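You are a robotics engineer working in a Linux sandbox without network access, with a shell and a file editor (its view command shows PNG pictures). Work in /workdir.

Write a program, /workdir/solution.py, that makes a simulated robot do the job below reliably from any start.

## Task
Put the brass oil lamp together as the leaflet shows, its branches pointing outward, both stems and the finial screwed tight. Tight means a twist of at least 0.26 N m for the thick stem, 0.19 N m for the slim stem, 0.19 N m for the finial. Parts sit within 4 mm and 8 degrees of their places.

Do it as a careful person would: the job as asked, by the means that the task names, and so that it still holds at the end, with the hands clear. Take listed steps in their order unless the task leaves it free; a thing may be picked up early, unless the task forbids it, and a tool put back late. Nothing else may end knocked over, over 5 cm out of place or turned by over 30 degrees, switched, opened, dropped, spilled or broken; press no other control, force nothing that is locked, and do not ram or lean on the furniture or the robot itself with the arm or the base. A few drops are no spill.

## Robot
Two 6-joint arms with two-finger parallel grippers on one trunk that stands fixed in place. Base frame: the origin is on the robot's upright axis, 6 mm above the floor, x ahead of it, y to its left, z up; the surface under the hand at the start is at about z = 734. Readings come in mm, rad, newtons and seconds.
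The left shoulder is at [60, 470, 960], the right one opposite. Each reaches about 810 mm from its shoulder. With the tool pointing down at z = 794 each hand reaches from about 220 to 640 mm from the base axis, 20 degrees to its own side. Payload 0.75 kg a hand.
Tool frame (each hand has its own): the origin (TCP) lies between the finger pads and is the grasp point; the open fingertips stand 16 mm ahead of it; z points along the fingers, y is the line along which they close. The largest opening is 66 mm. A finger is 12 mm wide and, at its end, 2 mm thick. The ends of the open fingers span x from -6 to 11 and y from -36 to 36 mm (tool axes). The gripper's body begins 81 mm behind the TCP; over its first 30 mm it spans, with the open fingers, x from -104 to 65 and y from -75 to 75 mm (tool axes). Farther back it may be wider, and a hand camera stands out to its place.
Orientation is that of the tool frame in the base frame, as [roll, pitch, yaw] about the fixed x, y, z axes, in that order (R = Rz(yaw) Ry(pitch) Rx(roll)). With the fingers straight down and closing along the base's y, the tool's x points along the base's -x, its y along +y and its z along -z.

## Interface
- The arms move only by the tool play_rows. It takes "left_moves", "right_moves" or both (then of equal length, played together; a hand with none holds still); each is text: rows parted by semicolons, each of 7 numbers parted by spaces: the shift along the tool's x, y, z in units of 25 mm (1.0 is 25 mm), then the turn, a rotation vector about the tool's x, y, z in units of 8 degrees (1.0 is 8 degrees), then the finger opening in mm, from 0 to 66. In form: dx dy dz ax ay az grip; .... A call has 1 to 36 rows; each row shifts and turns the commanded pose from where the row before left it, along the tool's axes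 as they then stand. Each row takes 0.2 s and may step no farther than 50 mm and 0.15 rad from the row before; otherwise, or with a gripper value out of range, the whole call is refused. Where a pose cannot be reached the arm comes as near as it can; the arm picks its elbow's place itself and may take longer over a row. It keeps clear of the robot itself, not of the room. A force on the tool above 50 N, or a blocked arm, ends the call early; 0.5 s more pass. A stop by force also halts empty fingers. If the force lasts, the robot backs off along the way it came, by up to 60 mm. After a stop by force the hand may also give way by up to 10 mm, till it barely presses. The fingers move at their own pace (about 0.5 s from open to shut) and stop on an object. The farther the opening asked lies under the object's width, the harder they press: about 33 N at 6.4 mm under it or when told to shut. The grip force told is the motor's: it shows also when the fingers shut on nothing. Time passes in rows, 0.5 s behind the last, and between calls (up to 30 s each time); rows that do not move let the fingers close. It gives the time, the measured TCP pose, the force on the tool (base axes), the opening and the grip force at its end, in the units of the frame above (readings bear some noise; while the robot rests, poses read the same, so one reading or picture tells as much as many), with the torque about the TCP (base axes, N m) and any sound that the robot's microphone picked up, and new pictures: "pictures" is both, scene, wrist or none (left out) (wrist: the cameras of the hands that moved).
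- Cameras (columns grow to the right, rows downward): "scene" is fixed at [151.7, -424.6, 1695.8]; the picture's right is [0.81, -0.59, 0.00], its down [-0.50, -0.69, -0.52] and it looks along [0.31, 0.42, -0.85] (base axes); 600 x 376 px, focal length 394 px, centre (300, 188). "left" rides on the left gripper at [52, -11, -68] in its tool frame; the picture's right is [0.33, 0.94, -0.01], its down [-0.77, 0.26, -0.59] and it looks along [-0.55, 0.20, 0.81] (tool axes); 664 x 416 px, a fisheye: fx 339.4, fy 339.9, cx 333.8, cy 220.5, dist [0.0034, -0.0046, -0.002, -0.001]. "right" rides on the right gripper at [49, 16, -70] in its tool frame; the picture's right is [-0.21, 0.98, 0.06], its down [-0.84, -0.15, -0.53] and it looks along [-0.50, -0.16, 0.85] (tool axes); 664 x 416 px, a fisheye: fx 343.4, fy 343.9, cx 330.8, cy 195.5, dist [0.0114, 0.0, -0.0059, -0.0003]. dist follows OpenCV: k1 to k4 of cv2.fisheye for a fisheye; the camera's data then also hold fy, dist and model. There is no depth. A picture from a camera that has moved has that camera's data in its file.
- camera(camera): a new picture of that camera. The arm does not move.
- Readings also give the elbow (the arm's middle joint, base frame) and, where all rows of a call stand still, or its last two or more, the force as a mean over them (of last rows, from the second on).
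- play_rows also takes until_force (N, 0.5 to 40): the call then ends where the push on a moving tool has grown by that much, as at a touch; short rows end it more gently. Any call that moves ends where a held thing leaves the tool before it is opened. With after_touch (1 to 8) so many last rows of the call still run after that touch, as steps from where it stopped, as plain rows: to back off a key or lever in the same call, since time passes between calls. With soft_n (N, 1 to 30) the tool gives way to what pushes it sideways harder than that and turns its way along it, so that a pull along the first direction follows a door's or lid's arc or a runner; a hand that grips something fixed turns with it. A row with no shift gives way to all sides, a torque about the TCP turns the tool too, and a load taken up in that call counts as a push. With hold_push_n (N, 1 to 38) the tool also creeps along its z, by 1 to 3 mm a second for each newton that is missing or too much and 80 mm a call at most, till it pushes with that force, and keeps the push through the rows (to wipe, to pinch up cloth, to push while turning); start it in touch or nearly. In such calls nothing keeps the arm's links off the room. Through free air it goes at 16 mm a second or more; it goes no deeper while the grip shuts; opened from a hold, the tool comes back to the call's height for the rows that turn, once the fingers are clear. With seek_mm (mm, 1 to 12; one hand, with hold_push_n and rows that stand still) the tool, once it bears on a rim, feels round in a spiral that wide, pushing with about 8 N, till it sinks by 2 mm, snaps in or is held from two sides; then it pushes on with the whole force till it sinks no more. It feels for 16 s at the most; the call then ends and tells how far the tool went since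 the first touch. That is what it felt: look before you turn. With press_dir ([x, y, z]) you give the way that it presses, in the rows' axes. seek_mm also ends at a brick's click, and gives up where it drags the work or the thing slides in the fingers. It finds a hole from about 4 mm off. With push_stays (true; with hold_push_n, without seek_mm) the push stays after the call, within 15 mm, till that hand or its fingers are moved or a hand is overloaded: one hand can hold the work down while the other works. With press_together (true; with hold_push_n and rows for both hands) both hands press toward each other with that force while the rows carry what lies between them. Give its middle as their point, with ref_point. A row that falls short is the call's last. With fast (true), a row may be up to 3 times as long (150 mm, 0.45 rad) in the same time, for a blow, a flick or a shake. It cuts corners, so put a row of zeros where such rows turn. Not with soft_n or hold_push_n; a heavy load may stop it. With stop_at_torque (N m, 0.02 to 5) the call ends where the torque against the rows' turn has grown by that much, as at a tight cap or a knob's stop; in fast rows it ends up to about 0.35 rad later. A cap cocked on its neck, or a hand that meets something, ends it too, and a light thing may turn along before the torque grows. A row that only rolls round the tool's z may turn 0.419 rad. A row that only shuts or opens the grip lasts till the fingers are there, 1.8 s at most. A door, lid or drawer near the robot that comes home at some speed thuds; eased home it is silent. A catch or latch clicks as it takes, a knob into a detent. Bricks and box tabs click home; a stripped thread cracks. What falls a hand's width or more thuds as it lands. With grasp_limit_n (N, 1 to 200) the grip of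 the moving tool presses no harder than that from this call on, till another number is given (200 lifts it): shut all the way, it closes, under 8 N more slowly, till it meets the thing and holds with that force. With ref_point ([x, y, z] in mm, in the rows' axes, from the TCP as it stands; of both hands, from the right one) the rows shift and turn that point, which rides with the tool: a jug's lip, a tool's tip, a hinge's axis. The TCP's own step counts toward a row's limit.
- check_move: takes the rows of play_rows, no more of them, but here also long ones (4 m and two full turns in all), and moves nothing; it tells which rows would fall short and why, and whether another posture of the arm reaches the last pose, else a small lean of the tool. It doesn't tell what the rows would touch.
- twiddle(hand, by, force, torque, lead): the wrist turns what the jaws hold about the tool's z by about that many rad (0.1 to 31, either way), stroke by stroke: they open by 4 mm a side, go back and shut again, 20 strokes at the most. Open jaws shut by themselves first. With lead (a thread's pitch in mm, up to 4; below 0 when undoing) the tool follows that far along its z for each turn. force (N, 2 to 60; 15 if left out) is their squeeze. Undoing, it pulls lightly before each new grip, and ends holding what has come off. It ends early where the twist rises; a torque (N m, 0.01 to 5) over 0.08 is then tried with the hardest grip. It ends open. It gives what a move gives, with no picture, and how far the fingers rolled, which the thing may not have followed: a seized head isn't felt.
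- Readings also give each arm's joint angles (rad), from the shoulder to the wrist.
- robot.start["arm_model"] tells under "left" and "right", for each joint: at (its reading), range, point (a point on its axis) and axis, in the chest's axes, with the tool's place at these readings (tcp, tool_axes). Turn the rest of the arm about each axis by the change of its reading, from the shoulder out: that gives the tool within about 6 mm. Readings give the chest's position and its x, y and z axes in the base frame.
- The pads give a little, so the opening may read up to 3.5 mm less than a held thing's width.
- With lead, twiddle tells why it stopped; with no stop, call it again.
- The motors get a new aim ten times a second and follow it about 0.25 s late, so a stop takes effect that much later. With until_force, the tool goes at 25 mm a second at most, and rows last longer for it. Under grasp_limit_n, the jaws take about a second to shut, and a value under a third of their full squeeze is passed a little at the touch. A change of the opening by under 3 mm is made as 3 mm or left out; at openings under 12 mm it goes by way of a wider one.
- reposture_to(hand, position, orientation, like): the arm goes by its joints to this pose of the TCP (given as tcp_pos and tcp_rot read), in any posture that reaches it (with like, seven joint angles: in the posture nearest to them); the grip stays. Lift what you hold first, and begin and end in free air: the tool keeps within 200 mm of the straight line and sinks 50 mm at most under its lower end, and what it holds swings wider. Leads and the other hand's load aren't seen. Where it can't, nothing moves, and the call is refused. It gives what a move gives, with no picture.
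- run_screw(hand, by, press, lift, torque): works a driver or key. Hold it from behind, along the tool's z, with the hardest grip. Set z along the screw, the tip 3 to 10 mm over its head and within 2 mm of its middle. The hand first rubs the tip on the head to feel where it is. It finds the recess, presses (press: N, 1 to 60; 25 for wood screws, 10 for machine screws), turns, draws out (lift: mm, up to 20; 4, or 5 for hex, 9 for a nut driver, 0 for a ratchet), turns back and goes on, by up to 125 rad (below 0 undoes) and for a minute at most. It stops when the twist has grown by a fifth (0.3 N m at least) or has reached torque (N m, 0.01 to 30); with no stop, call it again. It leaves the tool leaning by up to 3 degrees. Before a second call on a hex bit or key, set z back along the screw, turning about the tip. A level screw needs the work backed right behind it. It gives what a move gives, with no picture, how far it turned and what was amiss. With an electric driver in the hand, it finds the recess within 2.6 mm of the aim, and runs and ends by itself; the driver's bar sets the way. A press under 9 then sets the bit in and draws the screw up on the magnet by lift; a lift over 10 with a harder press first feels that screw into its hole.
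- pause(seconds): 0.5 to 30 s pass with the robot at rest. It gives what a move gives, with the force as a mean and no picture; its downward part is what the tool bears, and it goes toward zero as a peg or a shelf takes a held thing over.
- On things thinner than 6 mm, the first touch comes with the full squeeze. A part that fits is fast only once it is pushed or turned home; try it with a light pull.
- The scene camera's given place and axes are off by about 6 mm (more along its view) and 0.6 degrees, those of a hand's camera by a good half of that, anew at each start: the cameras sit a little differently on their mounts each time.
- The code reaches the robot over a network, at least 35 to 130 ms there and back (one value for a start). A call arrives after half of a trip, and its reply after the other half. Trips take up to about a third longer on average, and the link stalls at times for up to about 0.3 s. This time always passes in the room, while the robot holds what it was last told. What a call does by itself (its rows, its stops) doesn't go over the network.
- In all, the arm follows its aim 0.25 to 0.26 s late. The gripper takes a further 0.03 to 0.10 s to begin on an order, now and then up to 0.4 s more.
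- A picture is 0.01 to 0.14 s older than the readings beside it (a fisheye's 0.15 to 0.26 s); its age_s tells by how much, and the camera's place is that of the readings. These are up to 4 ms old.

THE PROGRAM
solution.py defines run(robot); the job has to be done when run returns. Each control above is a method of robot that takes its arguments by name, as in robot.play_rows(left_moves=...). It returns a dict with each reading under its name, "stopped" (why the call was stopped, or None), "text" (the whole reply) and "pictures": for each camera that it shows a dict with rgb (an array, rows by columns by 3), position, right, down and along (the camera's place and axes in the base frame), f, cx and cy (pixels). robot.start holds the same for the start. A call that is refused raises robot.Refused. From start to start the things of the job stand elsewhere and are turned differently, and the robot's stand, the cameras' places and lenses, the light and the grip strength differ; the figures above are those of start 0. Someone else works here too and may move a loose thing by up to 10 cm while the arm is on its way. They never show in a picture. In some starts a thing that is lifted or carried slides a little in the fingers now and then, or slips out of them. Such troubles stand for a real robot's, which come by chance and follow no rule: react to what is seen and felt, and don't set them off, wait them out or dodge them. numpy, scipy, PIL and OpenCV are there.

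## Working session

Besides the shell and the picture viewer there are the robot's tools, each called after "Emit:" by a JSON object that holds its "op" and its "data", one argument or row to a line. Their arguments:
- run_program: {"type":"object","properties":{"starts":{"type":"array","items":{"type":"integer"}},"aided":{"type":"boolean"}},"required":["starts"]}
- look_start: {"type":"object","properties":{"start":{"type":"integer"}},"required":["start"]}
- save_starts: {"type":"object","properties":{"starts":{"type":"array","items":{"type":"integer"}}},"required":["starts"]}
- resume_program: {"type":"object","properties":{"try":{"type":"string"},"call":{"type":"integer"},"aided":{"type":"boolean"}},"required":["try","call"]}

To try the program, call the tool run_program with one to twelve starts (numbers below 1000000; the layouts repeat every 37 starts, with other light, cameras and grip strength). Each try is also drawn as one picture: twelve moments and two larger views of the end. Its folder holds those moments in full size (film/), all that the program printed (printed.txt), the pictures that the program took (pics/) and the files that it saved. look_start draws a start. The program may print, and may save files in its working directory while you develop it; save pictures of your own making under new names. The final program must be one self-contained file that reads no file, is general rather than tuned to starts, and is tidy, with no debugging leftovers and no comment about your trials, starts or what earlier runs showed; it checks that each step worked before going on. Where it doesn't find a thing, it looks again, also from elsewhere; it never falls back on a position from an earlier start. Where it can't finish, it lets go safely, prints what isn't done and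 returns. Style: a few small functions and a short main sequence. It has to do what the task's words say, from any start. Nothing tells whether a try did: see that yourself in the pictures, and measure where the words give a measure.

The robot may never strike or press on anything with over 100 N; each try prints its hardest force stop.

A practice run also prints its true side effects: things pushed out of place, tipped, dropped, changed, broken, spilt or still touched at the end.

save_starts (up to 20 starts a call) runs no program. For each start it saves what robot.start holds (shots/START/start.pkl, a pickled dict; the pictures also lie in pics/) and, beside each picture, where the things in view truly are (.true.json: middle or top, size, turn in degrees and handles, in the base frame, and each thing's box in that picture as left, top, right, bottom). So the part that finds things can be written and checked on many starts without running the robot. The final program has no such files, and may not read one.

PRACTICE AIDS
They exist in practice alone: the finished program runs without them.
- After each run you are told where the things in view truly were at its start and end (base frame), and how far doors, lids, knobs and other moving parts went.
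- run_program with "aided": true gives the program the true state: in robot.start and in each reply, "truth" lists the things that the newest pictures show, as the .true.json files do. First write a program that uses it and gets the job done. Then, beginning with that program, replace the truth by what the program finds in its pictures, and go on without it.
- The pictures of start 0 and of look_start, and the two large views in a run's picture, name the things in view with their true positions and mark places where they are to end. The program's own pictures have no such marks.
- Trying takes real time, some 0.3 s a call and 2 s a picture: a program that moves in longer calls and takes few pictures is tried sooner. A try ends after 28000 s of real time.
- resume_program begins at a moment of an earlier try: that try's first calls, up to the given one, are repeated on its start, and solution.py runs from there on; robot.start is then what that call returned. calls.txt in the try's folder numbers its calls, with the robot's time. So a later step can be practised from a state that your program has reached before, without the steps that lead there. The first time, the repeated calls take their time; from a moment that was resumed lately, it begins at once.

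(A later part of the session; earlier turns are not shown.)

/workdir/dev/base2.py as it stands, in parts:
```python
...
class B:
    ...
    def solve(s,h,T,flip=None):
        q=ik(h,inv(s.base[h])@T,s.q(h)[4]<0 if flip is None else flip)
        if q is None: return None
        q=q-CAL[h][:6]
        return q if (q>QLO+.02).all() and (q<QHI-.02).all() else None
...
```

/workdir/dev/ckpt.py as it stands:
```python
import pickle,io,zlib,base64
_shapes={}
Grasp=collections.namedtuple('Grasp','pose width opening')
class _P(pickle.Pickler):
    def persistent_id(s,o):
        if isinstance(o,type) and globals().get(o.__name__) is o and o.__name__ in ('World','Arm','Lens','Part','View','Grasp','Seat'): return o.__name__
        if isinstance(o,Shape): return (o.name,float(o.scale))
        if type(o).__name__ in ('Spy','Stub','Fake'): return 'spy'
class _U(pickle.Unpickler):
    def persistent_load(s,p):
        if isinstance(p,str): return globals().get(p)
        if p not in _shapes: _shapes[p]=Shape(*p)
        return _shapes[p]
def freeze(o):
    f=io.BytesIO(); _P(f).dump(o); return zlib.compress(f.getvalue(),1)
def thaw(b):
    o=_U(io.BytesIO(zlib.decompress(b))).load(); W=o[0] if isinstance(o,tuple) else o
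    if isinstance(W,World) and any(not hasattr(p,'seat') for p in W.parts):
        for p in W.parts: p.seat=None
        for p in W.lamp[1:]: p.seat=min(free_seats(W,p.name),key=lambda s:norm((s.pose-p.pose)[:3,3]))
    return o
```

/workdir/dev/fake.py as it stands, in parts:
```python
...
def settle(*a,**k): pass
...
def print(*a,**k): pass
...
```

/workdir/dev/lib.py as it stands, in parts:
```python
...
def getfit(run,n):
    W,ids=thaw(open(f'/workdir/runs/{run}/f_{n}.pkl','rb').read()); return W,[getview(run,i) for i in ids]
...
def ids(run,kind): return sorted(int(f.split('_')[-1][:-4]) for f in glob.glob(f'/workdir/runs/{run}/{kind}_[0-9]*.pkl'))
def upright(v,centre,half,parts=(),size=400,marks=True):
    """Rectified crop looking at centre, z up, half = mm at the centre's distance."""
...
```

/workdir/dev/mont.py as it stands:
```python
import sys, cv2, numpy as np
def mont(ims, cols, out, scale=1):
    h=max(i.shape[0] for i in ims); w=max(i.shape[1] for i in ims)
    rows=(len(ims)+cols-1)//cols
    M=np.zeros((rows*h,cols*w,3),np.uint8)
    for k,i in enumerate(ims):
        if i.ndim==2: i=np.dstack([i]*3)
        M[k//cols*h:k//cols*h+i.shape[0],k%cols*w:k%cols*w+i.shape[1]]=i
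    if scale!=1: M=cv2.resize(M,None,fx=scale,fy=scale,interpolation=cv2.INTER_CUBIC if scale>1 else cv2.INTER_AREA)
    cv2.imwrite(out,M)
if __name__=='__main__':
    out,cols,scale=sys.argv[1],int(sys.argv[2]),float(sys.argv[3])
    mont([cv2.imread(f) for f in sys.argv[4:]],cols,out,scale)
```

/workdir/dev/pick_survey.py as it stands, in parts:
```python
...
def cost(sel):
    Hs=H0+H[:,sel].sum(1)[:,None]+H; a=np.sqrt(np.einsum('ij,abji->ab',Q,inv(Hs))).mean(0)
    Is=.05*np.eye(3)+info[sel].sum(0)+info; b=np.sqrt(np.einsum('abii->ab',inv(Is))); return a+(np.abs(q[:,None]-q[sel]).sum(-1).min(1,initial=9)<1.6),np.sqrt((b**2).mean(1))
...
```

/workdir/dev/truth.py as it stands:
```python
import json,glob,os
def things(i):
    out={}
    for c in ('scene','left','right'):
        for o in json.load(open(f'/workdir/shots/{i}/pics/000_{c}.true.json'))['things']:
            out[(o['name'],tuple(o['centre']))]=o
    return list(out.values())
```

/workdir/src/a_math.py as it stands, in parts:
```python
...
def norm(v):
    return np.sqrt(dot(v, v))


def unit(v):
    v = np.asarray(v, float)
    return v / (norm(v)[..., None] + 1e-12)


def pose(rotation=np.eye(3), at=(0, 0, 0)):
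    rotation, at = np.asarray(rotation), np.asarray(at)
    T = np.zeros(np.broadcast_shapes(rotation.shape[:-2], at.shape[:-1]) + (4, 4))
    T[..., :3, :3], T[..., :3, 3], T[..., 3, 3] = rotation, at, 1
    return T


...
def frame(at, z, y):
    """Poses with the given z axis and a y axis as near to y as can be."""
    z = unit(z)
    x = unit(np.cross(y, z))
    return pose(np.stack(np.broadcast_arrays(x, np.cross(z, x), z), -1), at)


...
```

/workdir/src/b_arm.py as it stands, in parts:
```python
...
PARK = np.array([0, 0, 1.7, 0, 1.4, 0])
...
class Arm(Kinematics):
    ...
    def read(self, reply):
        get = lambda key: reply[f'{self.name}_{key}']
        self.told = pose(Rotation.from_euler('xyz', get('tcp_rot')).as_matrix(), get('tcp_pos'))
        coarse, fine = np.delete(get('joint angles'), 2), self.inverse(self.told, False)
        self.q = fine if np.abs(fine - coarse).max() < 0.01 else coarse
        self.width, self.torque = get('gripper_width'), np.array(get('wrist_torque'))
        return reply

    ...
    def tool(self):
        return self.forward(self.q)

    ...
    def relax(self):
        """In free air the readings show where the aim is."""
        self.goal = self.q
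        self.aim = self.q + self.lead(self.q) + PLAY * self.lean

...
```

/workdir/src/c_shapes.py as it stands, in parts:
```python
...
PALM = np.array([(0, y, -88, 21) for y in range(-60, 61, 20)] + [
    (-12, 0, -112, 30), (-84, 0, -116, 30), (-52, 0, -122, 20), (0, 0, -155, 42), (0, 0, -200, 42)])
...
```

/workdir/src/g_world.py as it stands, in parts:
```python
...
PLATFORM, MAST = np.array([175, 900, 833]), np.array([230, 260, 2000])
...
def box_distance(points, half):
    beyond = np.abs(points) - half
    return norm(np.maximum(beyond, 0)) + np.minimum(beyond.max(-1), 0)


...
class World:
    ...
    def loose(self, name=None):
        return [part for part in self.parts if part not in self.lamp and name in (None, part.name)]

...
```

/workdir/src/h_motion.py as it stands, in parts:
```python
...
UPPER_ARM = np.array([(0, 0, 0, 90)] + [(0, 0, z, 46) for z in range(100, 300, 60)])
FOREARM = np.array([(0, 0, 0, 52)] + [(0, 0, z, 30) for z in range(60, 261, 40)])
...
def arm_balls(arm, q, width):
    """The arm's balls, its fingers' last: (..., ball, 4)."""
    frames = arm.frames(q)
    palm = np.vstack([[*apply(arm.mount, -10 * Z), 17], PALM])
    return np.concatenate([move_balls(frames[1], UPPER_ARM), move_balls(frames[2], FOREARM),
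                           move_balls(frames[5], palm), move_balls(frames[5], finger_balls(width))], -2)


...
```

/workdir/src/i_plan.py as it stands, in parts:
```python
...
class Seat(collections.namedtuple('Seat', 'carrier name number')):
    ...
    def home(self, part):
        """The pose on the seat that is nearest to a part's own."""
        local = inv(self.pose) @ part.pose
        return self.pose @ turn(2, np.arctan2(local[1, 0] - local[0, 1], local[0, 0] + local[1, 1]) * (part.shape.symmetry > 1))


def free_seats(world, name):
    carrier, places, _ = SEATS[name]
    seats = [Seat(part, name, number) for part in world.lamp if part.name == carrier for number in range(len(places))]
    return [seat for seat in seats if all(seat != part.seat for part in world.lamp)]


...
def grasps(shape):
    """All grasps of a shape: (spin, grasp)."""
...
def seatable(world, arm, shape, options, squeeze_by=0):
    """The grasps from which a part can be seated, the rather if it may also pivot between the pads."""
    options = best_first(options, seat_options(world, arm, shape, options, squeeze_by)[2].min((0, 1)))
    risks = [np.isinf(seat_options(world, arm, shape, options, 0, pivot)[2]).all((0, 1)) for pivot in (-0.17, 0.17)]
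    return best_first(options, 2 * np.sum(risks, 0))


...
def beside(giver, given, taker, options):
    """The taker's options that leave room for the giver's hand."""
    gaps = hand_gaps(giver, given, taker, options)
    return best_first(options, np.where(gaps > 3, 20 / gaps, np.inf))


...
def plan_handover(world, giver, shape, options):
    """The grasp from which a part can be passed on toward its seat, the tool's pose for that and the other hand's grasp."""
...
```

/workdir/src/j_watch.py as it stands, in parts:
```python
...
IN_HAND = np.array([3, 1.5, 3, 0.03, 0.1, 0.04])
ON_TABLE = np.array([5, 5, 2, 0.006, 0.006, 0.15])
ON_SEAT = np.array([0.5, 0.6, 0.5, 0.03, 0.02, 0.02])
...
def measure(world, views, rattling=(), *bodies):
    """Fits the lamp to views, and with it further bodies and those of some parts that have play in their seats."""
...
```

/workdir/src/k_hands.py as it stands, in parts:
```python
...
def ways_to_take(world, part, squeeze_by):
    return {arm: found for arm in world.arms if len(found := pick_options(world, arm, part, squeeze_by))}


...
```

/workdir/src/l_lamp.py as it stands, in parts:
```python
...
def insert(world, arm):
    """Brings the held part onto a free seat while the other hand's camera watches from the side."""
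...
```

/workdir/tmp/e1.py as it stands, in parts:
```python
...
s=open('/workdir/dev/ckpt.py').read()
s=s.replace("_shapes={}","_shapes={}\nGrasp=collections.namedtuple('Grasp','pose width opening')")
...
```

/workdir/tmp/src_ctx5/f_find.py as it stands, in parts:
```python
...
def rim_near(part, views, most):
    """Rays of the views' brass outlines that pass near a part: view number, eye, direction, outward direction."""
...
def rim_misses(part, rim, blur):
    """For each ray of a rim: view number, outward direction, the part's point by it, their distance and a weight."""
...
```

```bash
cd /workdir/dev && cat > ../tmp/a.py <<'E'
import sys; sys.path.insert(0,'/workdir/dev')
from lib import *
ims=[]
for run,n in ('030_start3',1621),('030_start3',1324):
    W,V=getfit(run,n); p=W.fitted; seat=free_seats(W,p.name)[0]; arm=[a for a in W.arms if a.held][0]
    for _ in range(2): measure(W,V,[],([p],arm.tool,IN_HAND))
    print(W.lamp[0].pose[:3,2]*1000,(p.pose-seat.pose)[:3,3])
    for v in V:
        ims.append(upright(v,seat.pose[:3,3]-40*Z,110,W.lamp+[p],660))
        print(v.id, v.eye-seat.pose[:3,3])
        for q in W.lamp+[p]:
            m=rim_misses(q,rim_near(q,[v],150),1.0); m=m[m[:,8]>0]; side=unit(np.cross(Z,q.middle-v.eye)); A=np.c_[m[:,1:4]@side,m[:,3]]
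            if len(m)>12: print('   ',q.name,len(m),np.linalg.solve(A.T@A+np.eye(2),A.T@m[:,7]))
cv2.imwrite('/workdir/tmp/sf.png',np.vstack([np.hstack(ims[i:i+3]) for i in (0,3)]))
E
python3 ../tmp/a.py
```

```text
[  0.13   6.44 999.98] [-0.02 -2.61  8.46]
1616 [  80.03 -147.11   49.69]
    branch 26 [-0.41 -0.2 ]
    branch 31 [0.08 0.36]
    branch 13 [ 1.   -0.66]
    cup 116 [-0.01  0.51]
    cup 40 [0.5  0.13]
    cup 70 [-0.05  0.05]
    cup 60 [0.23 1.09]
    spouted dish 43 [-0.05  0.6 ]
    finial 49 [-0.16 -0.06]
1619 [ -25.17 -167.84   47.51]
    hub 31 [-0.3   0.15]
    slim stem 25 [-0.24 -0.62]
    branch 61 [-0.32 -0.29]
    branch 79 [ 0.23 -0.05]
    cup 126 [-0.47  0.59]
    cup 59 [ 0.3  -0.23]
    cup 87 [-0.13  0.15]
    spouted dish 55 [-1.13  0.77]
    finial 36 [0.43 0.56]
1621 [-71.88  -4.27  84.26]
    foot 22 [-1.09  0.54]
    drip dish 30 [-0.06 -0.15]
    branch 38 [-0.78  0.09]
    finial 48 [-0.32 -0.46]
[ -3.87   1.89 999.99] [-1.13 -4.95 45.38]
1318 [  29.74 -169.36   62.93]
    foot 21 [-0.07 -0.  ]
    drip dish 22 [0.05 0.57]
    hub 19 [0.36 0.6 ]
    slim stem 36 [-0.04 -0.31]
    branch 14 [ 0.97 -0.93]
    branch 53 [0.16 0.62]
    branch 17 [0.09 0.92]
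    branch 70 [-0.28  0.37]
    cup 66 [0.14 0.57]
    cup 51 [0.75 0.45]
    cup 40 [0.69 0.37]
    spouted dish 51 [0.66 0.31]
1322 [-154.86  -61.78   61.29]
    foot 22 [-0.2   0.59]
    drip dish 46 [0.61 0.53]
    hub 26 [0.68 0.16]
    slim stem 36 [-0.08 -0.04]
    branch 52 [ 0.51 -0.08]
    branch 38 [ 0.93 -0.28]
    branch 37 [0.85 0.54]
    branch 28 [0.64 0.17]
    cup 19 [-0.32  0.08]
    cup 51 [0.83 0.39]
    cup 58 [0.2  0.29]
    cup 56 [1.43 0.27]
    spouted dish 19 [1.81 0.4 ]
1324 [ 40.86  19.99 134.88]
    foot 24 [ 1.97 -0.11]
    drip dish 17 [-0.64 -0.09]
    branch 29 [-1.27 -0.81]
    branch 20 [-2.68  1.21]
    cup 46 [0.31 2.63]
    cup 48 [-1.41 -1.73]
    spouted dish 90 [ 0.63 -0.87]
```

View /workdir/tmp/sf.png

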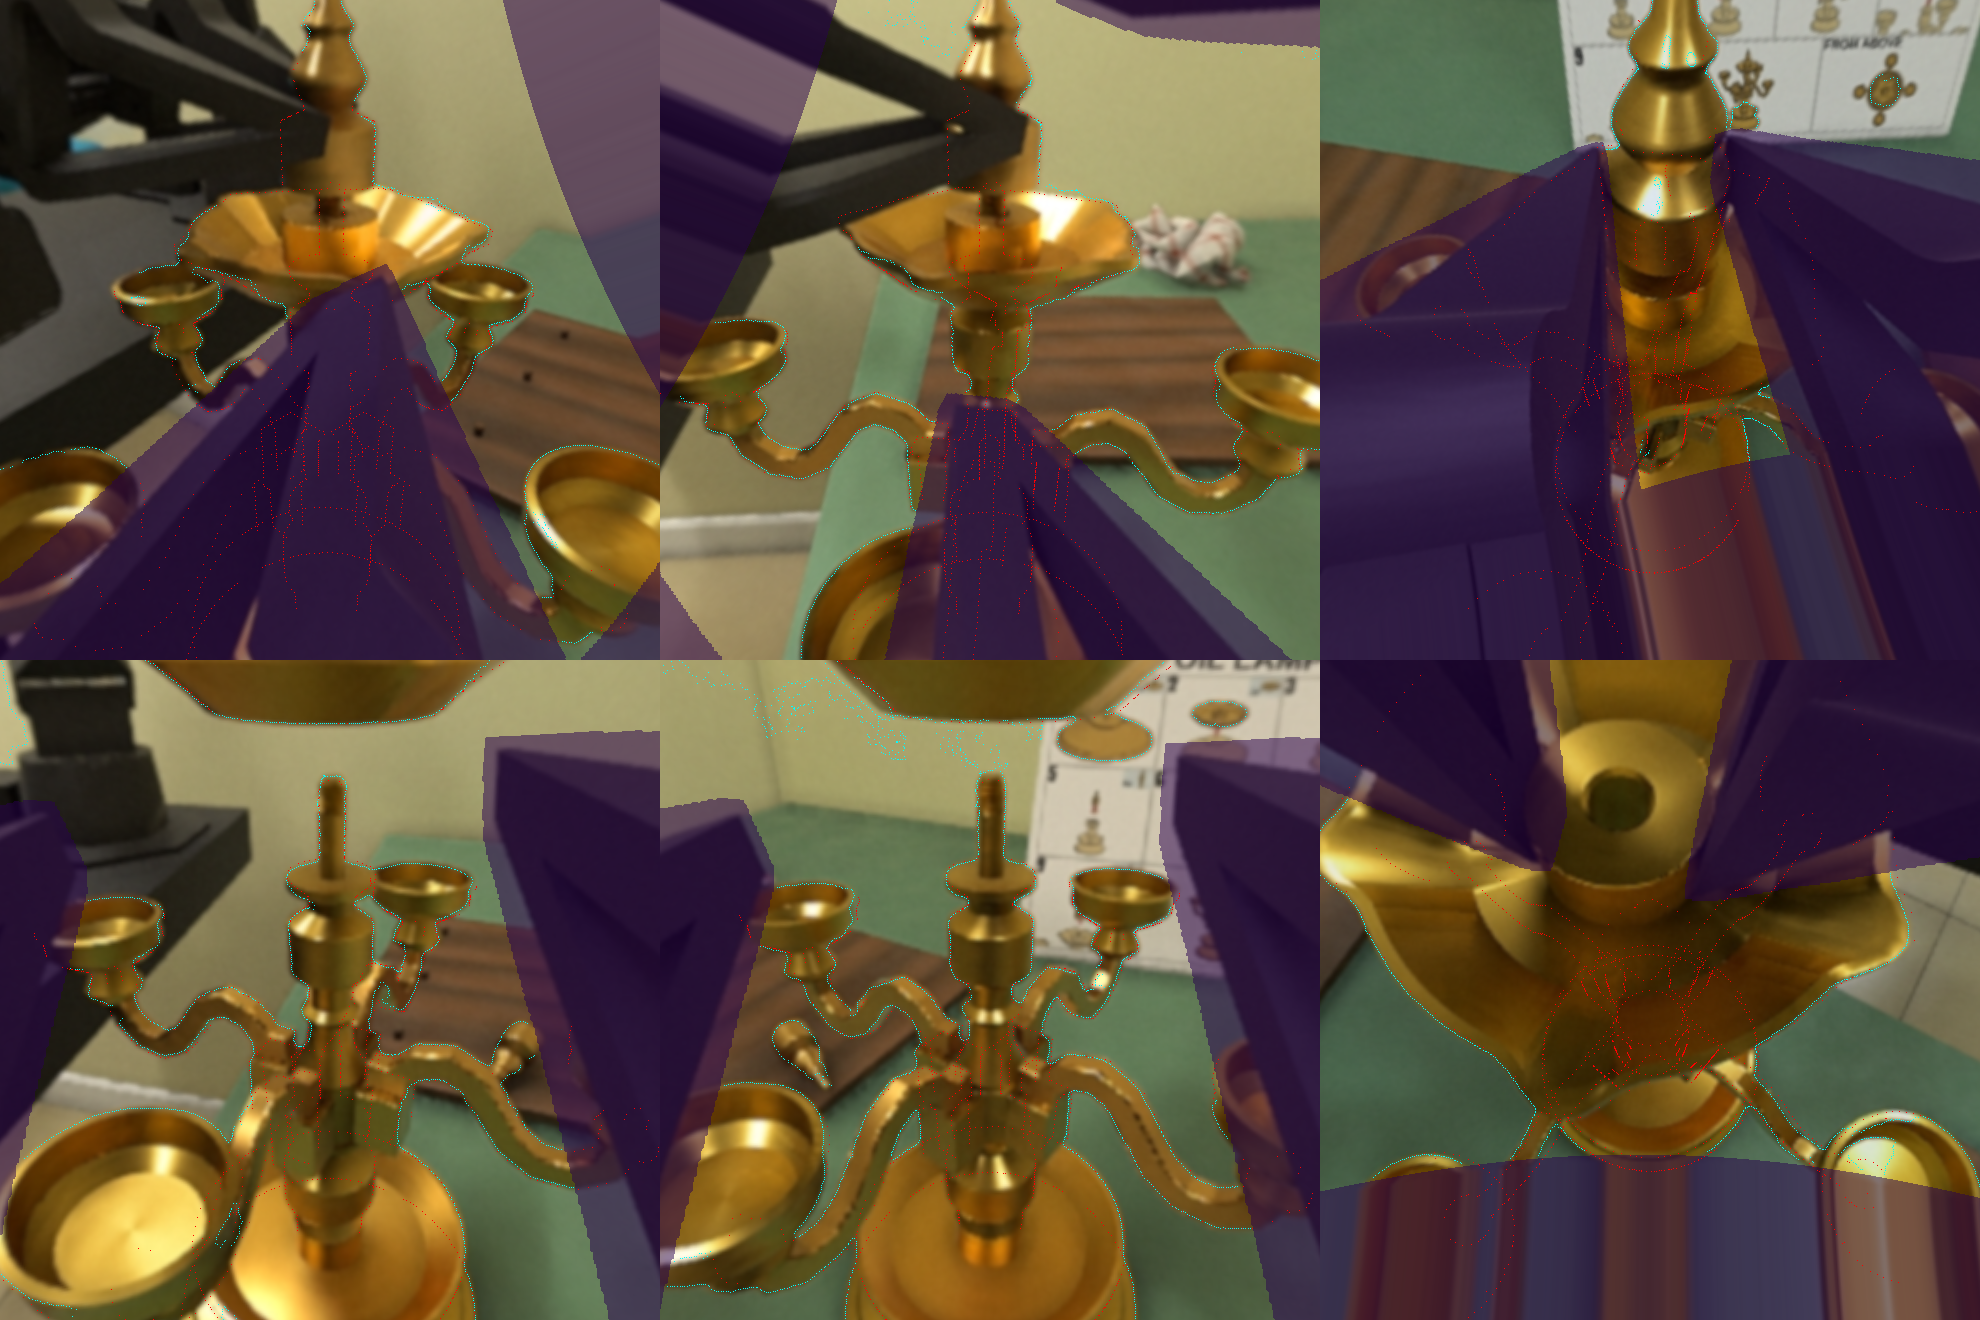

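```bash
cd /workdir/dev && cat > ../tmp/a.py <<'E'
import sys; sys.path.insert(0,'/workdir/dev')
from lib import *
import re
def measure2(world, views, rattling, *bodies, mode=0):
    foot, apart = world.lamp[0], [part for parts, *_ in bodies for part in parts]
    foot.pose = frame(foot.pose[:3, 3], Z, foot.pose[:3, 1])
    lamp = [part for part in world.lamp if part not in apart]
    for part in lamp[1:]:
        part.pose = part.seat.home(part)
    T=ON_TABLE*([1,1,1,.5,.5,1] if mode>1 else 1)
    settle([(lamp, foot.pose, T), *bodies], views, blurs=(4, 3, 2.4, 1.8, 1.3), most=60)
    own = [([part], part.pose, ON_SEAT) for part in rattling if part.name == 'branch']
    lamp = [part for part in lamp if all(part not in parts for parts, *_ in own)]
    if mode: lamp=[p for p in lamp if p.name not in('branch','cup')]
    settle([(lamp, foot.pose, T*([1,1,1,1,1,.15] if mode else 1)), *own, *bodies], views, blurs=(1.8, 1.3, 1, 0.7, 0.5, 0.5))
R=collections.defaultdict(list)
for run in sys.argv[1:]:
    for n in [n for n in ids(run,'f') if 700<n<1800]:
        W,V=getfit(run,n); p=W.fitted
        if not p: continue
        seat=min(free_seats(W,p.name),key=lambda s:norm((s.pose-p.pose)[:3,3])); arm=[a for a in W.arms if a.held][0]; old=(p.pose-seat.pose)[:3,3]
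        if old[2]>(9.8 if p.name=='finial' else 3): continue
        P0=[q.pose for q in W.lamp+[p]]; row=[]
        for mode in 0,1,2:
            for q,T in zip(W.lamp+[p],P0): q.pose=T
            measure2(W,V,[seat.carrier],([p],arm.tool,IN_HAND),mode=mode); row.append(norm((p.pose-seat.pose)[:2,3]))
        R[p.name].append(row)
for k,r in R.items(): print(k,len(r),np.sqrt(np.mean(np.square(r),0)),np.max(r,0))
E
python3 ../tmp/a.py 030_start2 030_start6 > ../tmp/o1 & python3 ../tmp/a.py 030_start3 030_start9 > ../tmp/o2; wait; cat ../tmp/o1 ../tmp/o2; cd /workdir;  for d in runs/030_start*; do echo "## $d"; awk '/^==/{name=$3 $4; sub(/t=.*/,"",name)} /sunk|wiggled/{l=l" "$0; next} /in hand.*off/{if(l){s=$0; sub(/.*off/,"off",s); sub(/like.*/,"",s); if(name!="finial")print name, l, s}; l=""}' $d/printed.txt | sed 's/  */ /g; s/\[ /[/g' | cut -c1-150; done | grep -E "##|branch|cup"
```

```text
branch 7 [1.39 1.49 1.41] [2.18 2.52 2.45]
cup 8 [1.13 1.18 1.21] [1.77 2.07 2.17]
spouted dish 2 [1.26 0.89 0.97] [1.64 0.97 1.22]
finial 14 [1.16 1.26 1.24] [2.12 2.35 2.38]
branch 8 [2.   2.22 2.13] [4.17 4.11 4.08]
cup 8 [0.8  0.8  0.82] [1.27 1.27 1.29]
spouted dish 2 [0.41 1.5  1.49] [0.45 1.57 1.61]
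finial 13 [1.95 2.23 1.96] [3.52 3.91 3.91]
## runs/030_start2
branch 654 sunk [0.15 -0.79 4.24] lean 6 655 wiggled [0.47 -2.29 2.01] off [0.09 2.19 2.55 0.01 0.01] 
branch 683 sunk [0.31 -1.08 2.84] lean 6 684 wiggled [0.22 -1.36 0.8 ] off [-0.17 1.39 1.4 0. 0.01] 
branch 766 sunk [-0.15 0.6 3.08] lean 3 767 wiggled [-0.65 0.28 0.1 ] off [1.1 -0.07 0.24 -0.03 -0.01] 
branch 846 sunk [0.16 -0.23 1.86] lean 2 847 wiggled [0.16 0.79 0.8 ] off [-0.79 -0.07 0.35 0. -0.02] 
branch 925 sunk [0.44 -0.04 12.04] lean 1 926 wiggled [-0.07 0.26 0.86] off [1.05 0.38 -2.19 -0.01 -0.08] 
cup 981 sunk [-0.2 -0.28 -0.67] lean 2 off [0.11 -0.75 0.19 -0.04 0.02] 
cup 1037 sunk [-0.44 0.87 -1.87] lean 30 off [-0. 0.49 -0.41 -0.01 0.02] 
cup 1092 sunk [0.11 -0.7 -1.36] lean 39 off [-0.4 0.6 -0.27 -0.01 0.02] 
cup 1211 sunk [0.63 0.57 -1.05] lean 2 off [-1.19 -1.18 -0.03 0.09 -0. ] 
## runs/030_start3
branch 769 sunk [0.12 0.28 0.67] lean 17 off [0.84 -0.45 -0.36 -0.01 0. ] 
branch 851 sunk [-0.29 -0.5 4.18] lean 6 852 wiggled [-0.78 -1.48 0.07] off [3.3 2.92 -1.5 0.03 -0.06] 
branch 929 sunk [0.01 0.5 13.14] lean 2 930 wiggled [-0.15 0.28 0.13] off [1.12 1.06 0.34 -0.01 -0.01] 
branch 1012 sunk [-0.22 0.1 6.58] lean 1 1013 wiggled [-0.9 0.13 0.17] off [0.78 0.24 -2.63 -0.01 -0.07] 
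cup 1068 sunk [0.18 0.03 -1.55] lean 1 off [-1. 0.06 -0.53 -0.02 0.01] 
cup 1123 sunk [-0. 0.35 -1.01] lean 29 off [-0.5 -0.69 0.66 -0.05 0. ] 
cup 1200 sunk [1.04 -0.2 -1.19] lean 40 off [0.32 -0.44 -0.01 -0.02 0.01] 
cup 1278 sunk [-0.12 0.76 -0.82] lean 3 off [-0.54 0.2 -0.03 0.02 0.02] 
## runs/030_start6
branch 704 sunk [0.2 -0.52 12.58] lean 32 705 wiggled [-0.6 0.06 0.55] off [-0.26 -0.32 0.27 -0.01 -0.01] 
branch 867 sunk [0.81 0.46 4.52] lean 32 868 wiggled [-0.29 0.32 -0.17] off [1.33 0.49 1.04 0. -0.01] 
branch 951 sunk [-0.06 -0.2 1.56] lean 5 952 wiggled [-0.35 -0.79 0.26] off [2.2 1.23 -3. 0. -0.06] 
branch 1032 sunk [-0.24 0.15 12.57] lean 1 1033 wiggled [-1.05 0.35 0.39] off [-0.95 -0.1 1.16 -0.01 -0.02] 
cup 1089 sunk [0.31 -0.81 -1.07] lean 32 off [0.78 -1.4 -1.44 0.01 0. ] 
cup 1170 sunk [-0.45 0.35 -1.69] lean 40 off [0.27 -0.8 -0.6 0.01 -0.01] 
cup 1223 sunk [0.28 -1.14 -0.64] lean 59 off [-0.24 0.9 0.42 0. 0.02] 
cup 1301 sunk [-0.24 0.97 -0.86] lean 92 off [0.86 -0.59 -0.01 0. -0.04] 
## runs/030_start9
branch 812 sunk [0.18 0.42 2.67] lean 4 813 wiggled [-0.03 1.9 0.45] off [-0.03 -1.32 0.36 -0.01 -0.03] 
branch 870 sunk [0.37 0.43 3.67] lean 1 871 wiggled [-0.22 0.9 0.96] off [-0.46 0.05 0.54 -0. -0.03] 
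branch 929 sunk [1.19 0.28 6.3 ] lean 93 930 wiggled [0.13 0.8 -0.29] off [1.22 1.23 -0.63 0.02 -0.02] 
branch 1065 sunk [0.29 0.14 6. ] lean 14 1066 wiggled [0.72 -0.29 1.9 ] off [0.81 -0.71 -2.94 -0. -0.07] 
cup 1120 sunk [0.42 -0.27 -0.68] lean 3 off [0.4 0.29 -1.76 0.04 0.06] 
cup 1175 sunk [-0.17 0.05 -1.2 ] lean 2 off [0.38 -0.65 -1.45 0. -0.01] 
cup 1226 sunk [-1.38 -0.61 0.18] lean 20 off [0.01 -0.3 0.34 -0. 0. ] 
cup 1282 sunk [0.65 -0.52 -1.68] lean 21 off [0.16 -0.58 -0.75 0. 0.01] 
```

```bash
cd /workdir/dev && cat > ../tmp/a.py <<'E'
import sys; sys.path.insert(0,'/workdir/dev')
from lib import *
names=['U%d'%i for i in range(len(UPPER_ARM))]+['F%d'%i for i in range(len(FOREARM))]+['cam']+['P%d'%i for i in range(len(PALM))]+['f']*200
def rep(a,q):
    B=arm_balls(a,q,66); g=box_distance(B[:,:3],PLATFORM)-B[:,3]; g[:1]=99; k=np.argsort(g)[:2]
    n=len(UPPER_ARM)+len(FOREARM); base=np.hypot(*(B[n:,:2]-a.shoulder[:2]).T)-B[n:,3]; j=base.argmin()
    return g.min(),base.min(),[(names[i],round(g[i]),B[i,:3].round()) for i in k],(names[n+j],round(base[j]),B[n+j,:3].round())
for n in (456,469,482,495,508,521,534):
    W=thaw(open(f'/workdir/runs/030_start3/t_{n}.pkl','rb').read()); a=W.arms[0]
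    print(n,a.q,a.tool[:3,3],a.tool[:3,2],a.tool[:3,0],rep(a,a.q)[2:])
print(a.errors[:6],a.errors[12:])
E
python3 ../tmp/a.py; grep "seize.*slim" ../runs/030_start3/printed.txt
```

```text
456 [ 1.24  0.26  2.3  -0.96  1.11 -0.57] [284.77 269.14 851.85] [ 0.63  0.43 -0.65] [0.5  0.41 0.76] ([('P8', 1, array([170., 185., 864.])), ('P9', 39, array([182., 196., 892.]))], ('P0', 211, array([194., 280., 906.])))
469 [ 1.22  0.27  2.28 -0.96  1.11 -0.61] [288.84 269.83 850.84] [ 0.62  0.43 -0.66] [0.52 0.4  0.75] ([('P8', 0, array([174., 186., 863.])), ('P9', 40, array([186., 196., 892.]))], ('P0', 214, array([199., 280., 907.])))
482 [ 1.2   0.32  2.2  -0.9   1.17 -0.75] [295.6  263.56 849.66] [ 0.58  0.5  -0.65] [0.56 0.33 0.76] ([('P8', -1, array([181., 178., 861.])), ('P9', 40, array([196., 186., 889.]))], ('P0', 230, array([209., 268., 912.])))
495 [ 1.22  0.36  2.15 -0.87  1.22 -0.79] [291.46 253.32 850.87] [ 0.57  0.52 -0.64] [0.57 0.3  0.76] ([('P8', -2, array([177., 168., 861.])), ('P9', 38, array([192., 174., 889.]))], ('P0', 239, array([206., 255., 914.])))
508 [ 1.27  0.24  2.33 -0.99  1.11 -0.47] [277.95 269.69 853.88] [ 0.66  0.4  -0.64] [0.47 0.45 0.76] ([('P8', 1, array([162., 186., 864.])), ('f', 39, array([213., 284., 868.]))], ('P0', 204, array([185., 283., 904.])))
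521 [ 1.22  0.29  2.26 -0.94  1.13 -0.65] [289.5  267.51 849.82] [ 0.6   0.45 -0.65] [0.53 0.38 0.76] ([('P8', -1, array([175., 183., 862.])), ('P9', 39, array([188., 192., 890.]))], ('P0', 219, array([201., 276., 908.])))
534 [ 1.18  0.36  2.16 -0.88  1.19 -0.83] [300.44 261.94 845.33] [ 0.55  0.53 -0.65] [0.6  0.29 0.75] ([('P8', -3, array([186., 177., 857.])), ('P9', 39, array([202., 183., 885.]))], ('P0', 238, array([217., 264., 912.])))
[-0.    0.01 -0.    0.01  0.   -0.  ] [ 0.04 -1.4  -0.52  0.   -0.    0.  ]
555   seize left <slim stem [368.  324.7 768.4] tilt 89.1> width 26.5 26.1 tool z [ 0.41  0.27 -0.87] at [-5. -3. 56.]
601   seize left <slim stem [369.6  75.1 928.2] tilt 0.4> width 26.2 26.1 tool z [ 0.  0. -1.] at [ 0.  0. 62.]
```

```bash
cd /workdir && cat > dev/brief.sh <<'E'
# brief.sh run_start : condensed log
grep -E "^==|seize|set down|trying|gone|turned|>>|^[0-9]+    [a-z]+ ?[a-z]* +\[" /workdir/runs/$1/printed.txt | grep -v creep | sed 's/  */ /g; s/\[ /[/g; s/ real=.*//; s/tool z/z/; s/; the commanded.*//' | cut -c1-150
E
sh dev/brief.sh 030_start9 | sed '/== .* finial/q'; sh dev/brief.sh 030_start6 | sed '/== .* finial/q' | sed -n '/branch/,$p'
```

```text
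 >> 5 camera taken
 >> 8 camera taken
== 90 foot t=158
108 branch [-0.32 -0.38] <branch [572.6 -531. 817.1] tilt 81.6> 1163
108 branch [-0.38 0.17] <branch [488.3 -485.5 783.6] tilt 59.2> 1163
126 branch [0.17 0.32] <branch [613.7 -650.9 771.7] tilt 90.7> 8235
126 branch [0.16 0.16] <branch [596. -656.1 786.9] tilt 140.4> 8235
145 branch [-1.2 -0. ] <branch [495. 119.2 775.8] tilt 82.0> 661
145 branch [-1.2 -1.2] <branch [509.7 115.3 773.5] tilt 109.1> 661
164 branch [-1.2 -1.2] <branch [716.6 293.8 760. ] tilt 71.5> 354
164 branch [-1.2 -1.2] <branch [716.6 293.8 760. ] tilt 71.5> 354
182 branch [-1.2 -1.2] <branch [581.2 -66.8 773.2] tilt 83.8> 1291
182 branch [-1.2 -1.2] <branch [613. -64.8 773. ] tilt 117.3> 1291
201 seize right <foot [621.6 -130.1 777.3] tilt 0.0> width 7.3 7.3 z [0.26 0.43 -0.87] at [-0. -0. 55.]
 >> 202 play_rows stopped in row 23 (right hand): the held thing left the tool
foot: stopped in row 23 (right hand): the held thing left the tool
== 202 foot t=400
223 branch [-0.07 0.92] <branch [492.9 -491.3 787.1] tilt 0.4> 979
242 foot [0.94 0.96] <foot [505.8 -74. 776.7] tilt 0.4> 7881
262 seize right <foot [506.3 -74.2 776.7] tilt 0.0> width 7.3 7.3 z [-0.01 0.17 -0.98] at [-0. -3. 54.]
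== 266 foot t=521
284 seize right <foot [429.1 -117.4 776.6] tilt 0.0> width 7.3 7.3 z [0. 0. -1.] at [2. 0. 54.]
== 288 foot t=552
305 seize right <foot [429.1 -117.4 776.9] tilt 0.0> width 7.3 7.3 z [0. 0. -1.] at [2. 0. 54.]
== 309 foot t=585
== 315 drip dish t=596
334 seize left <drip dish [698.6 244.7 766.4] tilt 16.1> width 27.4 26.2 z [0.37 -0.24 -0.9 ] at [-4. 2. 22.]
== 373 thick stem t=694
392 seize left <thick stem [492.4 239.5 776.2] tilt 89.0> width 35.3 34.9 z [0.37 -0.52 -0.77] at [-5. 0. 34.]
437 seize right <thick stem [423.2 -112.5 841.3] tilt 0.2> width 35.1 34.9 z [0. -0. -1.] at [-0. 0. 39.]
== 546 hub t=1001
565 seize left <hub [496.4 136.4 770.2] tilt 0.0> width 56.7 56.9 z [-0.28 -0.58 -0.77] at [0. 2. 21.]
== 599 slim stem t=1089
618 seize left <slim stem [409.1 295.2 771.2] tilt 91.1> width 25.3 25.0 z [-0.02 -0.66 -0.75] at [-4. 1. 54.]
662 seize right <slim stem [422.4 -112.1 925.7] tilt 0.2> width 25.1 25.0 z [0. -0. -1.] at [0. 0. 59.]
== 771 branch t=1378
789 seize right <branch [493.1 -491.4 787.1] tilt 0.8> width 7.7 7.4 z [-0. -0.01 -1. ] at [17. 0. 24.]
== 827 branch t=1477
845 seize right <branch [527.5 -565.5 772.8] tilt 5.3> width 7.7 7.4 z [0.03 0.09 -1. ] at [17. 0. 24.]
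== 885 branch t=1592
904 seize right <branch [467.3 -404.7 764.9] tilt 89.2> width 13.9 11.1 z [0.3 0.09 -0.95] at [21. 11. 17.]
== 944 branch t=1701
963 seize right <branch [655.6 -494.7 766.3] tilt 90.6> width 11.3 11.1 z [-0.01 0.04 -1. ] at [53. 11. -11.]
972 set down [1.35 1.94 -0.38]
== 975 branch t=1748
993 seize right <branch [509.6 -657.6 753.7] tilt 90.3> width 10.8 11.1 z [-0.01 0.05 -1. ] at [22. 11. 16.]
1014 seize left <branch [539.1 -57.2 868.5] tilt 93.6> width 7.6 7.4 z [0.46 -0.43 -0.78] at [78. 0. -11.]
1039 seize right <branch [556.6 -27.7 828.1] tilt 59.2> width 7.7 7.4 z [0.01 0.96 -0.27] at [24. 0. 22.]
== 1080 cup t=1940
1099 seize right <cup [538.3 -476.2 773.4] tilt 0.0> width 42.6 43.4 z [0. -0. -1.] at [2. -1. 32.]
== 1134 cup t=2032
1153 seize right <cup [386.9 -551.2 772.8] tilt 0.0> width 42.3 43.4 z [0. -0. -1.] at [2. 0. 32.]
== 1190 cup t=2131
1207 seize right <cup [386.2 -453. 772.9] tilt 0.0> width 41.7 43.4 z [-0.14 0.31 -0.94] at [0. -0. 33.]
== 1240 cup t=2218
1259 seize right <cup [619.6 -399.2 773.9] tilt 0.0> width 42.7 43.4 z [0.31 -0.14 -0.94] at [-0. 0. 33.]
== 1296 spouted dish t=2306
1315 seize left <spouted dish [626.6 83.5 767.1] tilt 0.0> width 26.5 26.2 z [0.59 -0.25 -0.77] at [1. 5. 23.]
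== 1352 finial t=2406
108 branch [0.43 0.98] <branch [674.9 -494.7 754. ] tilt 111.3> 2624
127 seize left <foot [524.1 -102.1 772. ] tilt 0.0> width 7.2 7.2 z [0.37 -0.67 -0.64] at [-2. 4. 51.]
== 131 foot t=247
150 seize left <foot [420.8 115.9 772. ] tilt 0.0> width 7.2 7.2 z [-0. -0. -1.] at [-2. -1. 54.]
== 154 foot t=286
== 160 drip dish t=296
178 seize left <drip dish [711.2 342.8 757.4] tilt 9.9> width 26.4 26.1 z [0.49 -0.09 -0.86] at [-5. 1. 22.]
== 217 thick stem t=384
235 seize left <thick stem [492.9 388.4 771.4] tilt 89.0> width 35.2 34.7 z [-0.56 -0.3 -0.78] at [-5. 0. 34.]
281 seize left <thick stem [429.1 115.7 835.6] tilt 0.1> width 35.2 34.7 z [0. 0. -1.] at [0. 0. 39.]
== 386 hub t=675
411 seize left <hub [716.5 225.6 752.9] tilt 0.0> width 56.4 56.5 z [0.62 -0.15 -0.77] at [0. 2. 21.]
== 452 slim stem t=790
470 seize left <slim stem [441.3 271.9 767.4] tilt 88.6> width 24.8 24.9 z [-0.48 -0.04 -0.87] at [-5. 0. 53.]
516 seize left <slim stem [425.7 115.7 919.4] tilt 0.3> width 24.8 24.9 z [-0. 0.01 -1. ] at [0. 0. 59.]
== 619 branch t=1072
639 seize right <branch [467.2 -428.5 781.3] tilt 3.1> width 7.6 7.3 z [0.31 -0.03 -0.95] at [56. 0. -0.]
branch: the branch has shifted in the hand; trying again
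== 651 branch t=1143
662 set down [-0.58 1.71 1.18]
683 seize right <branch [410.2 -474.8 759.3] tilt 8.2> width 7.6 7.3 z [-0.62 0.03 -0.79] at [24. 0. 22.]
== 720 branch t=1256
740 seize right <branch [448.7 -87.4 759.3] tilt 8.4> width 7.6 7.3 z [-0. 0.4 -0.92] at [22. 0. 23.]
749 set down [-0.97 2.16 0.15]
== 752 branch t=1313
770 seize right <branch [447.9 -117.2 759.3] tilt 8.1> width 7.6 7.3 z [-0.01 0.14 -0.99] at [21. 0. 24.]
781 set down [2.44 2.88 0.68]
== 784 branch t=1353
802 seize right <branch [452.7 -115.9 759.6] tilt 8.6> width 7.6 7.3 z [-0.01 0.15 -0.99] at [21. 0. 24.]
813 set down [0.03 -0.1 0.17]
== 816 branch t=1406
842 seize left <branch [450.7 -122.3 758.5] tilt 8.2> width 7.6 7.3 z [0.23 -0.57 -0.79] at [37. 0. 10.]
== 882 branch t=1521
900 seize right <branch [668.8 -410.9 760.7] tilt 90.9> width 10.4 11.0 z [0.12 0.18 -0.98] at [43. 11. -7.]
923 seize left <branch [476.4 -147.1 852.7] tilt 44.8> width 7.6 7.3 z [0.51 -0.49 -0.71] at [17. 0. 24.]
== 966 branch t=1678
986 seize right <branch [677.6 -497.9 753.8] tilt 108.8> width 7.2 8.0 z [0.35 -0.09 -0.93] at [0. -8. -20.]
1008 seize left <branch [487.8 -128. 943.7] tilt 65.1> width 7.2 7.3 z [0.8 -0.42 -0.42] at [17. 0. 24.]
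== 1048 cup t=1838
1067 seize right <cup [538.4 -373.9 768.8] tilt 0.0> width 41.6 43.1 z [0.3 -0.4 -0.87] at [-1. 1. 32.]
== 1103 cup t=1934
cup: the cup is not where it was; trying again
== 1110 cup t=1950
1129 cup [0.23 0.88] <cup [555. -252. 768.5] tilt 1.2> 853
1147 seize right <cup [386.8 -312.8 768.1] tilt 0.0> width 42.4 43.1 z [0.3 -0.57 -0.77] at [-1. 3. 32.]
== 1184 cup t=2085
1203 seize right <cup [590.4 -407.5 769.2] tilt 0.0> width 41.2 43.1 z [0.46 -0.73 -0.5 ] at [-3. 4. 30.]
== 1237 cup t=2176
1256 seize right <cup [554.6 -252.2 768.8] tilt 0.0> width 42.8 43.1 z [-0. -0. -1.] at [-0. -2. 32.]
1276 seize left <cup [488.1 -144.5 847.3] tilt 58.9> width 42.8 43.1 z [0.73 -0.63 -0.25] at [-7. 0. 27.]
== 1315 spouted dish t=2341
1333 seize left <spouted dish [590. 216.4 762.3] tilt 0.0> width 26.4 26.1 z [0.17 -0.05 -0.98] at [0. -0. 24.]
== 1374 finial t=2431
```

```bash
cd /workdir/dev && cat > ../tmp/a.py <<'E'
import sys; sys.path.insert(0,'/workdir/dev')
from lib import *
W=thaw(open(f'/workdir/runs/030_start6/c_752.pkl','rb').read())
for a in W.arms: a.q=PARK; a.relax()
print(W.loose('branch'),W.lamp[0])
for p in W.loose('branch'):
    O=ways_to_take(W,p,0)
    for a,o in O.items():
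        print(p,a.name,len(o),o.cost[:3],np.unique(o.pose[:60,0,3].round(-1)),np.unique(o.pose[:,0,3].round(-1)))
        t=time.time(); h=plan_handover(W,a,p.shape,o); print('  handover',h is not None,round(time.time()-t,1))
        if h is None and a is not W.builder:
            fin=seatable(W,W.builder,p.shape,grasps(p.shape)[0]); print(len(fin),[(g.pose[:3,3].round(),g.pose[:3,2].round(1),round(g.cost,1)) for g in fin[:60:6]])
            print([len(beside(a,g,W.builder,fin[:60])) for g in o])
E
python3 ../tmp/a.py; python3 top.py ../runs/030_start6/c_752.pkl; cat top.py | head -30
```

```text
[<branch [ 669.2 -410.6  760.6] tilt 91.8>, <branch [ 674.9 -494.7  754. ] tilt 111.3>, <branch [ 449.1 -117.9  759.7] tilt 7.4>] <foot [425.9 117.  771.7] tilt 0.1>
<branch [ 669.2 -410.6  760.6] tilt 91.8> right 3 [3.03 3.55 4.38] [30. 40.] [30. 40.]
  handover True 1.4
<branch [ 449.1 -117.9  759.7] tilt 7.4> right 124 [0.67 0.67 0.67] [-0. 10. 20. 30. 40. 50.] [-0. 10. 20. 30. 40. 50. 60.]
  handover False 1.9
292 [(array([17.,  0., 24.]), array([ 0.,  0., -1.]), np.float64(1.5)), (array([23.,  0., 22.]), array([-0.3,  0. , -1. ]), np.float64(2.0)), (array([28.,  0., 20.]), array([-0.3,  0. , -1. ]), np.float64(2.3)), (array([28.,  0., 20.]), array([-0.3,  0. , -1. ]), np.float64(2.6)), (array([35.,  0., 10.]), array([-0.3,  0. , -1. ]), np.float64(2.8)), (array([30.,  0., 19.]), array([-0.5,  0. , -0.9]), np.float64(3.0)), (array([30.,  0., 19.]), array([-0.7,  0. , -0.7]), np.float64(3.3)), (array([30.,  0., 19.]), array([-0.7,  0. , -0.7]), np.float64(3.5)), (array([29.,  0., 20.]), array([-0.9,  0. , -0.5]), np.float64(3.8)), (array([40.,  0.,  6.]), array([ 0.,  0., -1.]), np.float64(4.0))]
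[0, 0, 0, 0, 0, 0, 0, 0, 0, 0, 0, 0, 0, 0, 0, 0, 0, 0, 0, 0, 0, 0, 0, 0, 0, 0, 0, 0, 0, 0, 0, 0, 0, 0, 0, 0, 0, 0, 0, 0, 0, 0, 0, 0, 0, 0, 0, 0, 0, 0, 0, 0, 0, 0, 0, 0, 0, 0, 0, 0, 0, 0, 0, 0, 0, 0, 0, 0, 0, 0, 0, 0, 0, 0, 0, 0, 0, 0, 0, 0, 0, 0, 0, 0, 0, 0, 0, 0, 0, 0, 0, 0, 0, 0, 0, 0, 0, 0, 0, 0, 0, 0, 0, 0, 0, 0, 0, 0, 0, 0, 0, 0, 0, 0, 0, 0, 0, 0, 0, 0, 0, 0, 0, 0]
"""top.py file.pkl ... : top view of worlds"""
from lib import *
def top(W,S=.5,extra=()):
    xs,ys=np.arange(850,150,-1/S),np.arange(750,-750,-1/S); G=grid(xs,ys,[0]).reshape(len(xs),len(ys),3)
    im=np.zeros(G.shape,np.uint8); im[on_map(W.inland,G)>0]=(70,110,70); im[on_map(W.foreign,G)<0]=(160,160,160)
    im[W.ground_distance(G+(W.height+6)*Z)<0]=(40,60,110); im[W.ground_distance(G+(W.height+18)*Z)<0]=(0,0,0)
    pt=lambda p:(int((750-p[1])*S),int((850-p[0])*S))
    for p in allparts(W):
        for s in apply(p.pose,p.shape.skin[:500]): cv2.circle(im,pt(s),0,(40,200,240),-1)
    for b in [*[x for a in W.arms for x in arm_balls(a,a.q,a.width)],*extra]: cv2.circle(im,pt(b),int(b[3]*S),(255,150,150),1)
    return im
if __name__=='__main__': mont([top(thaw(open(f,'rb').read())) for f in sys.argv[1:]],2,'/workdir/tmp/top.png')
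```

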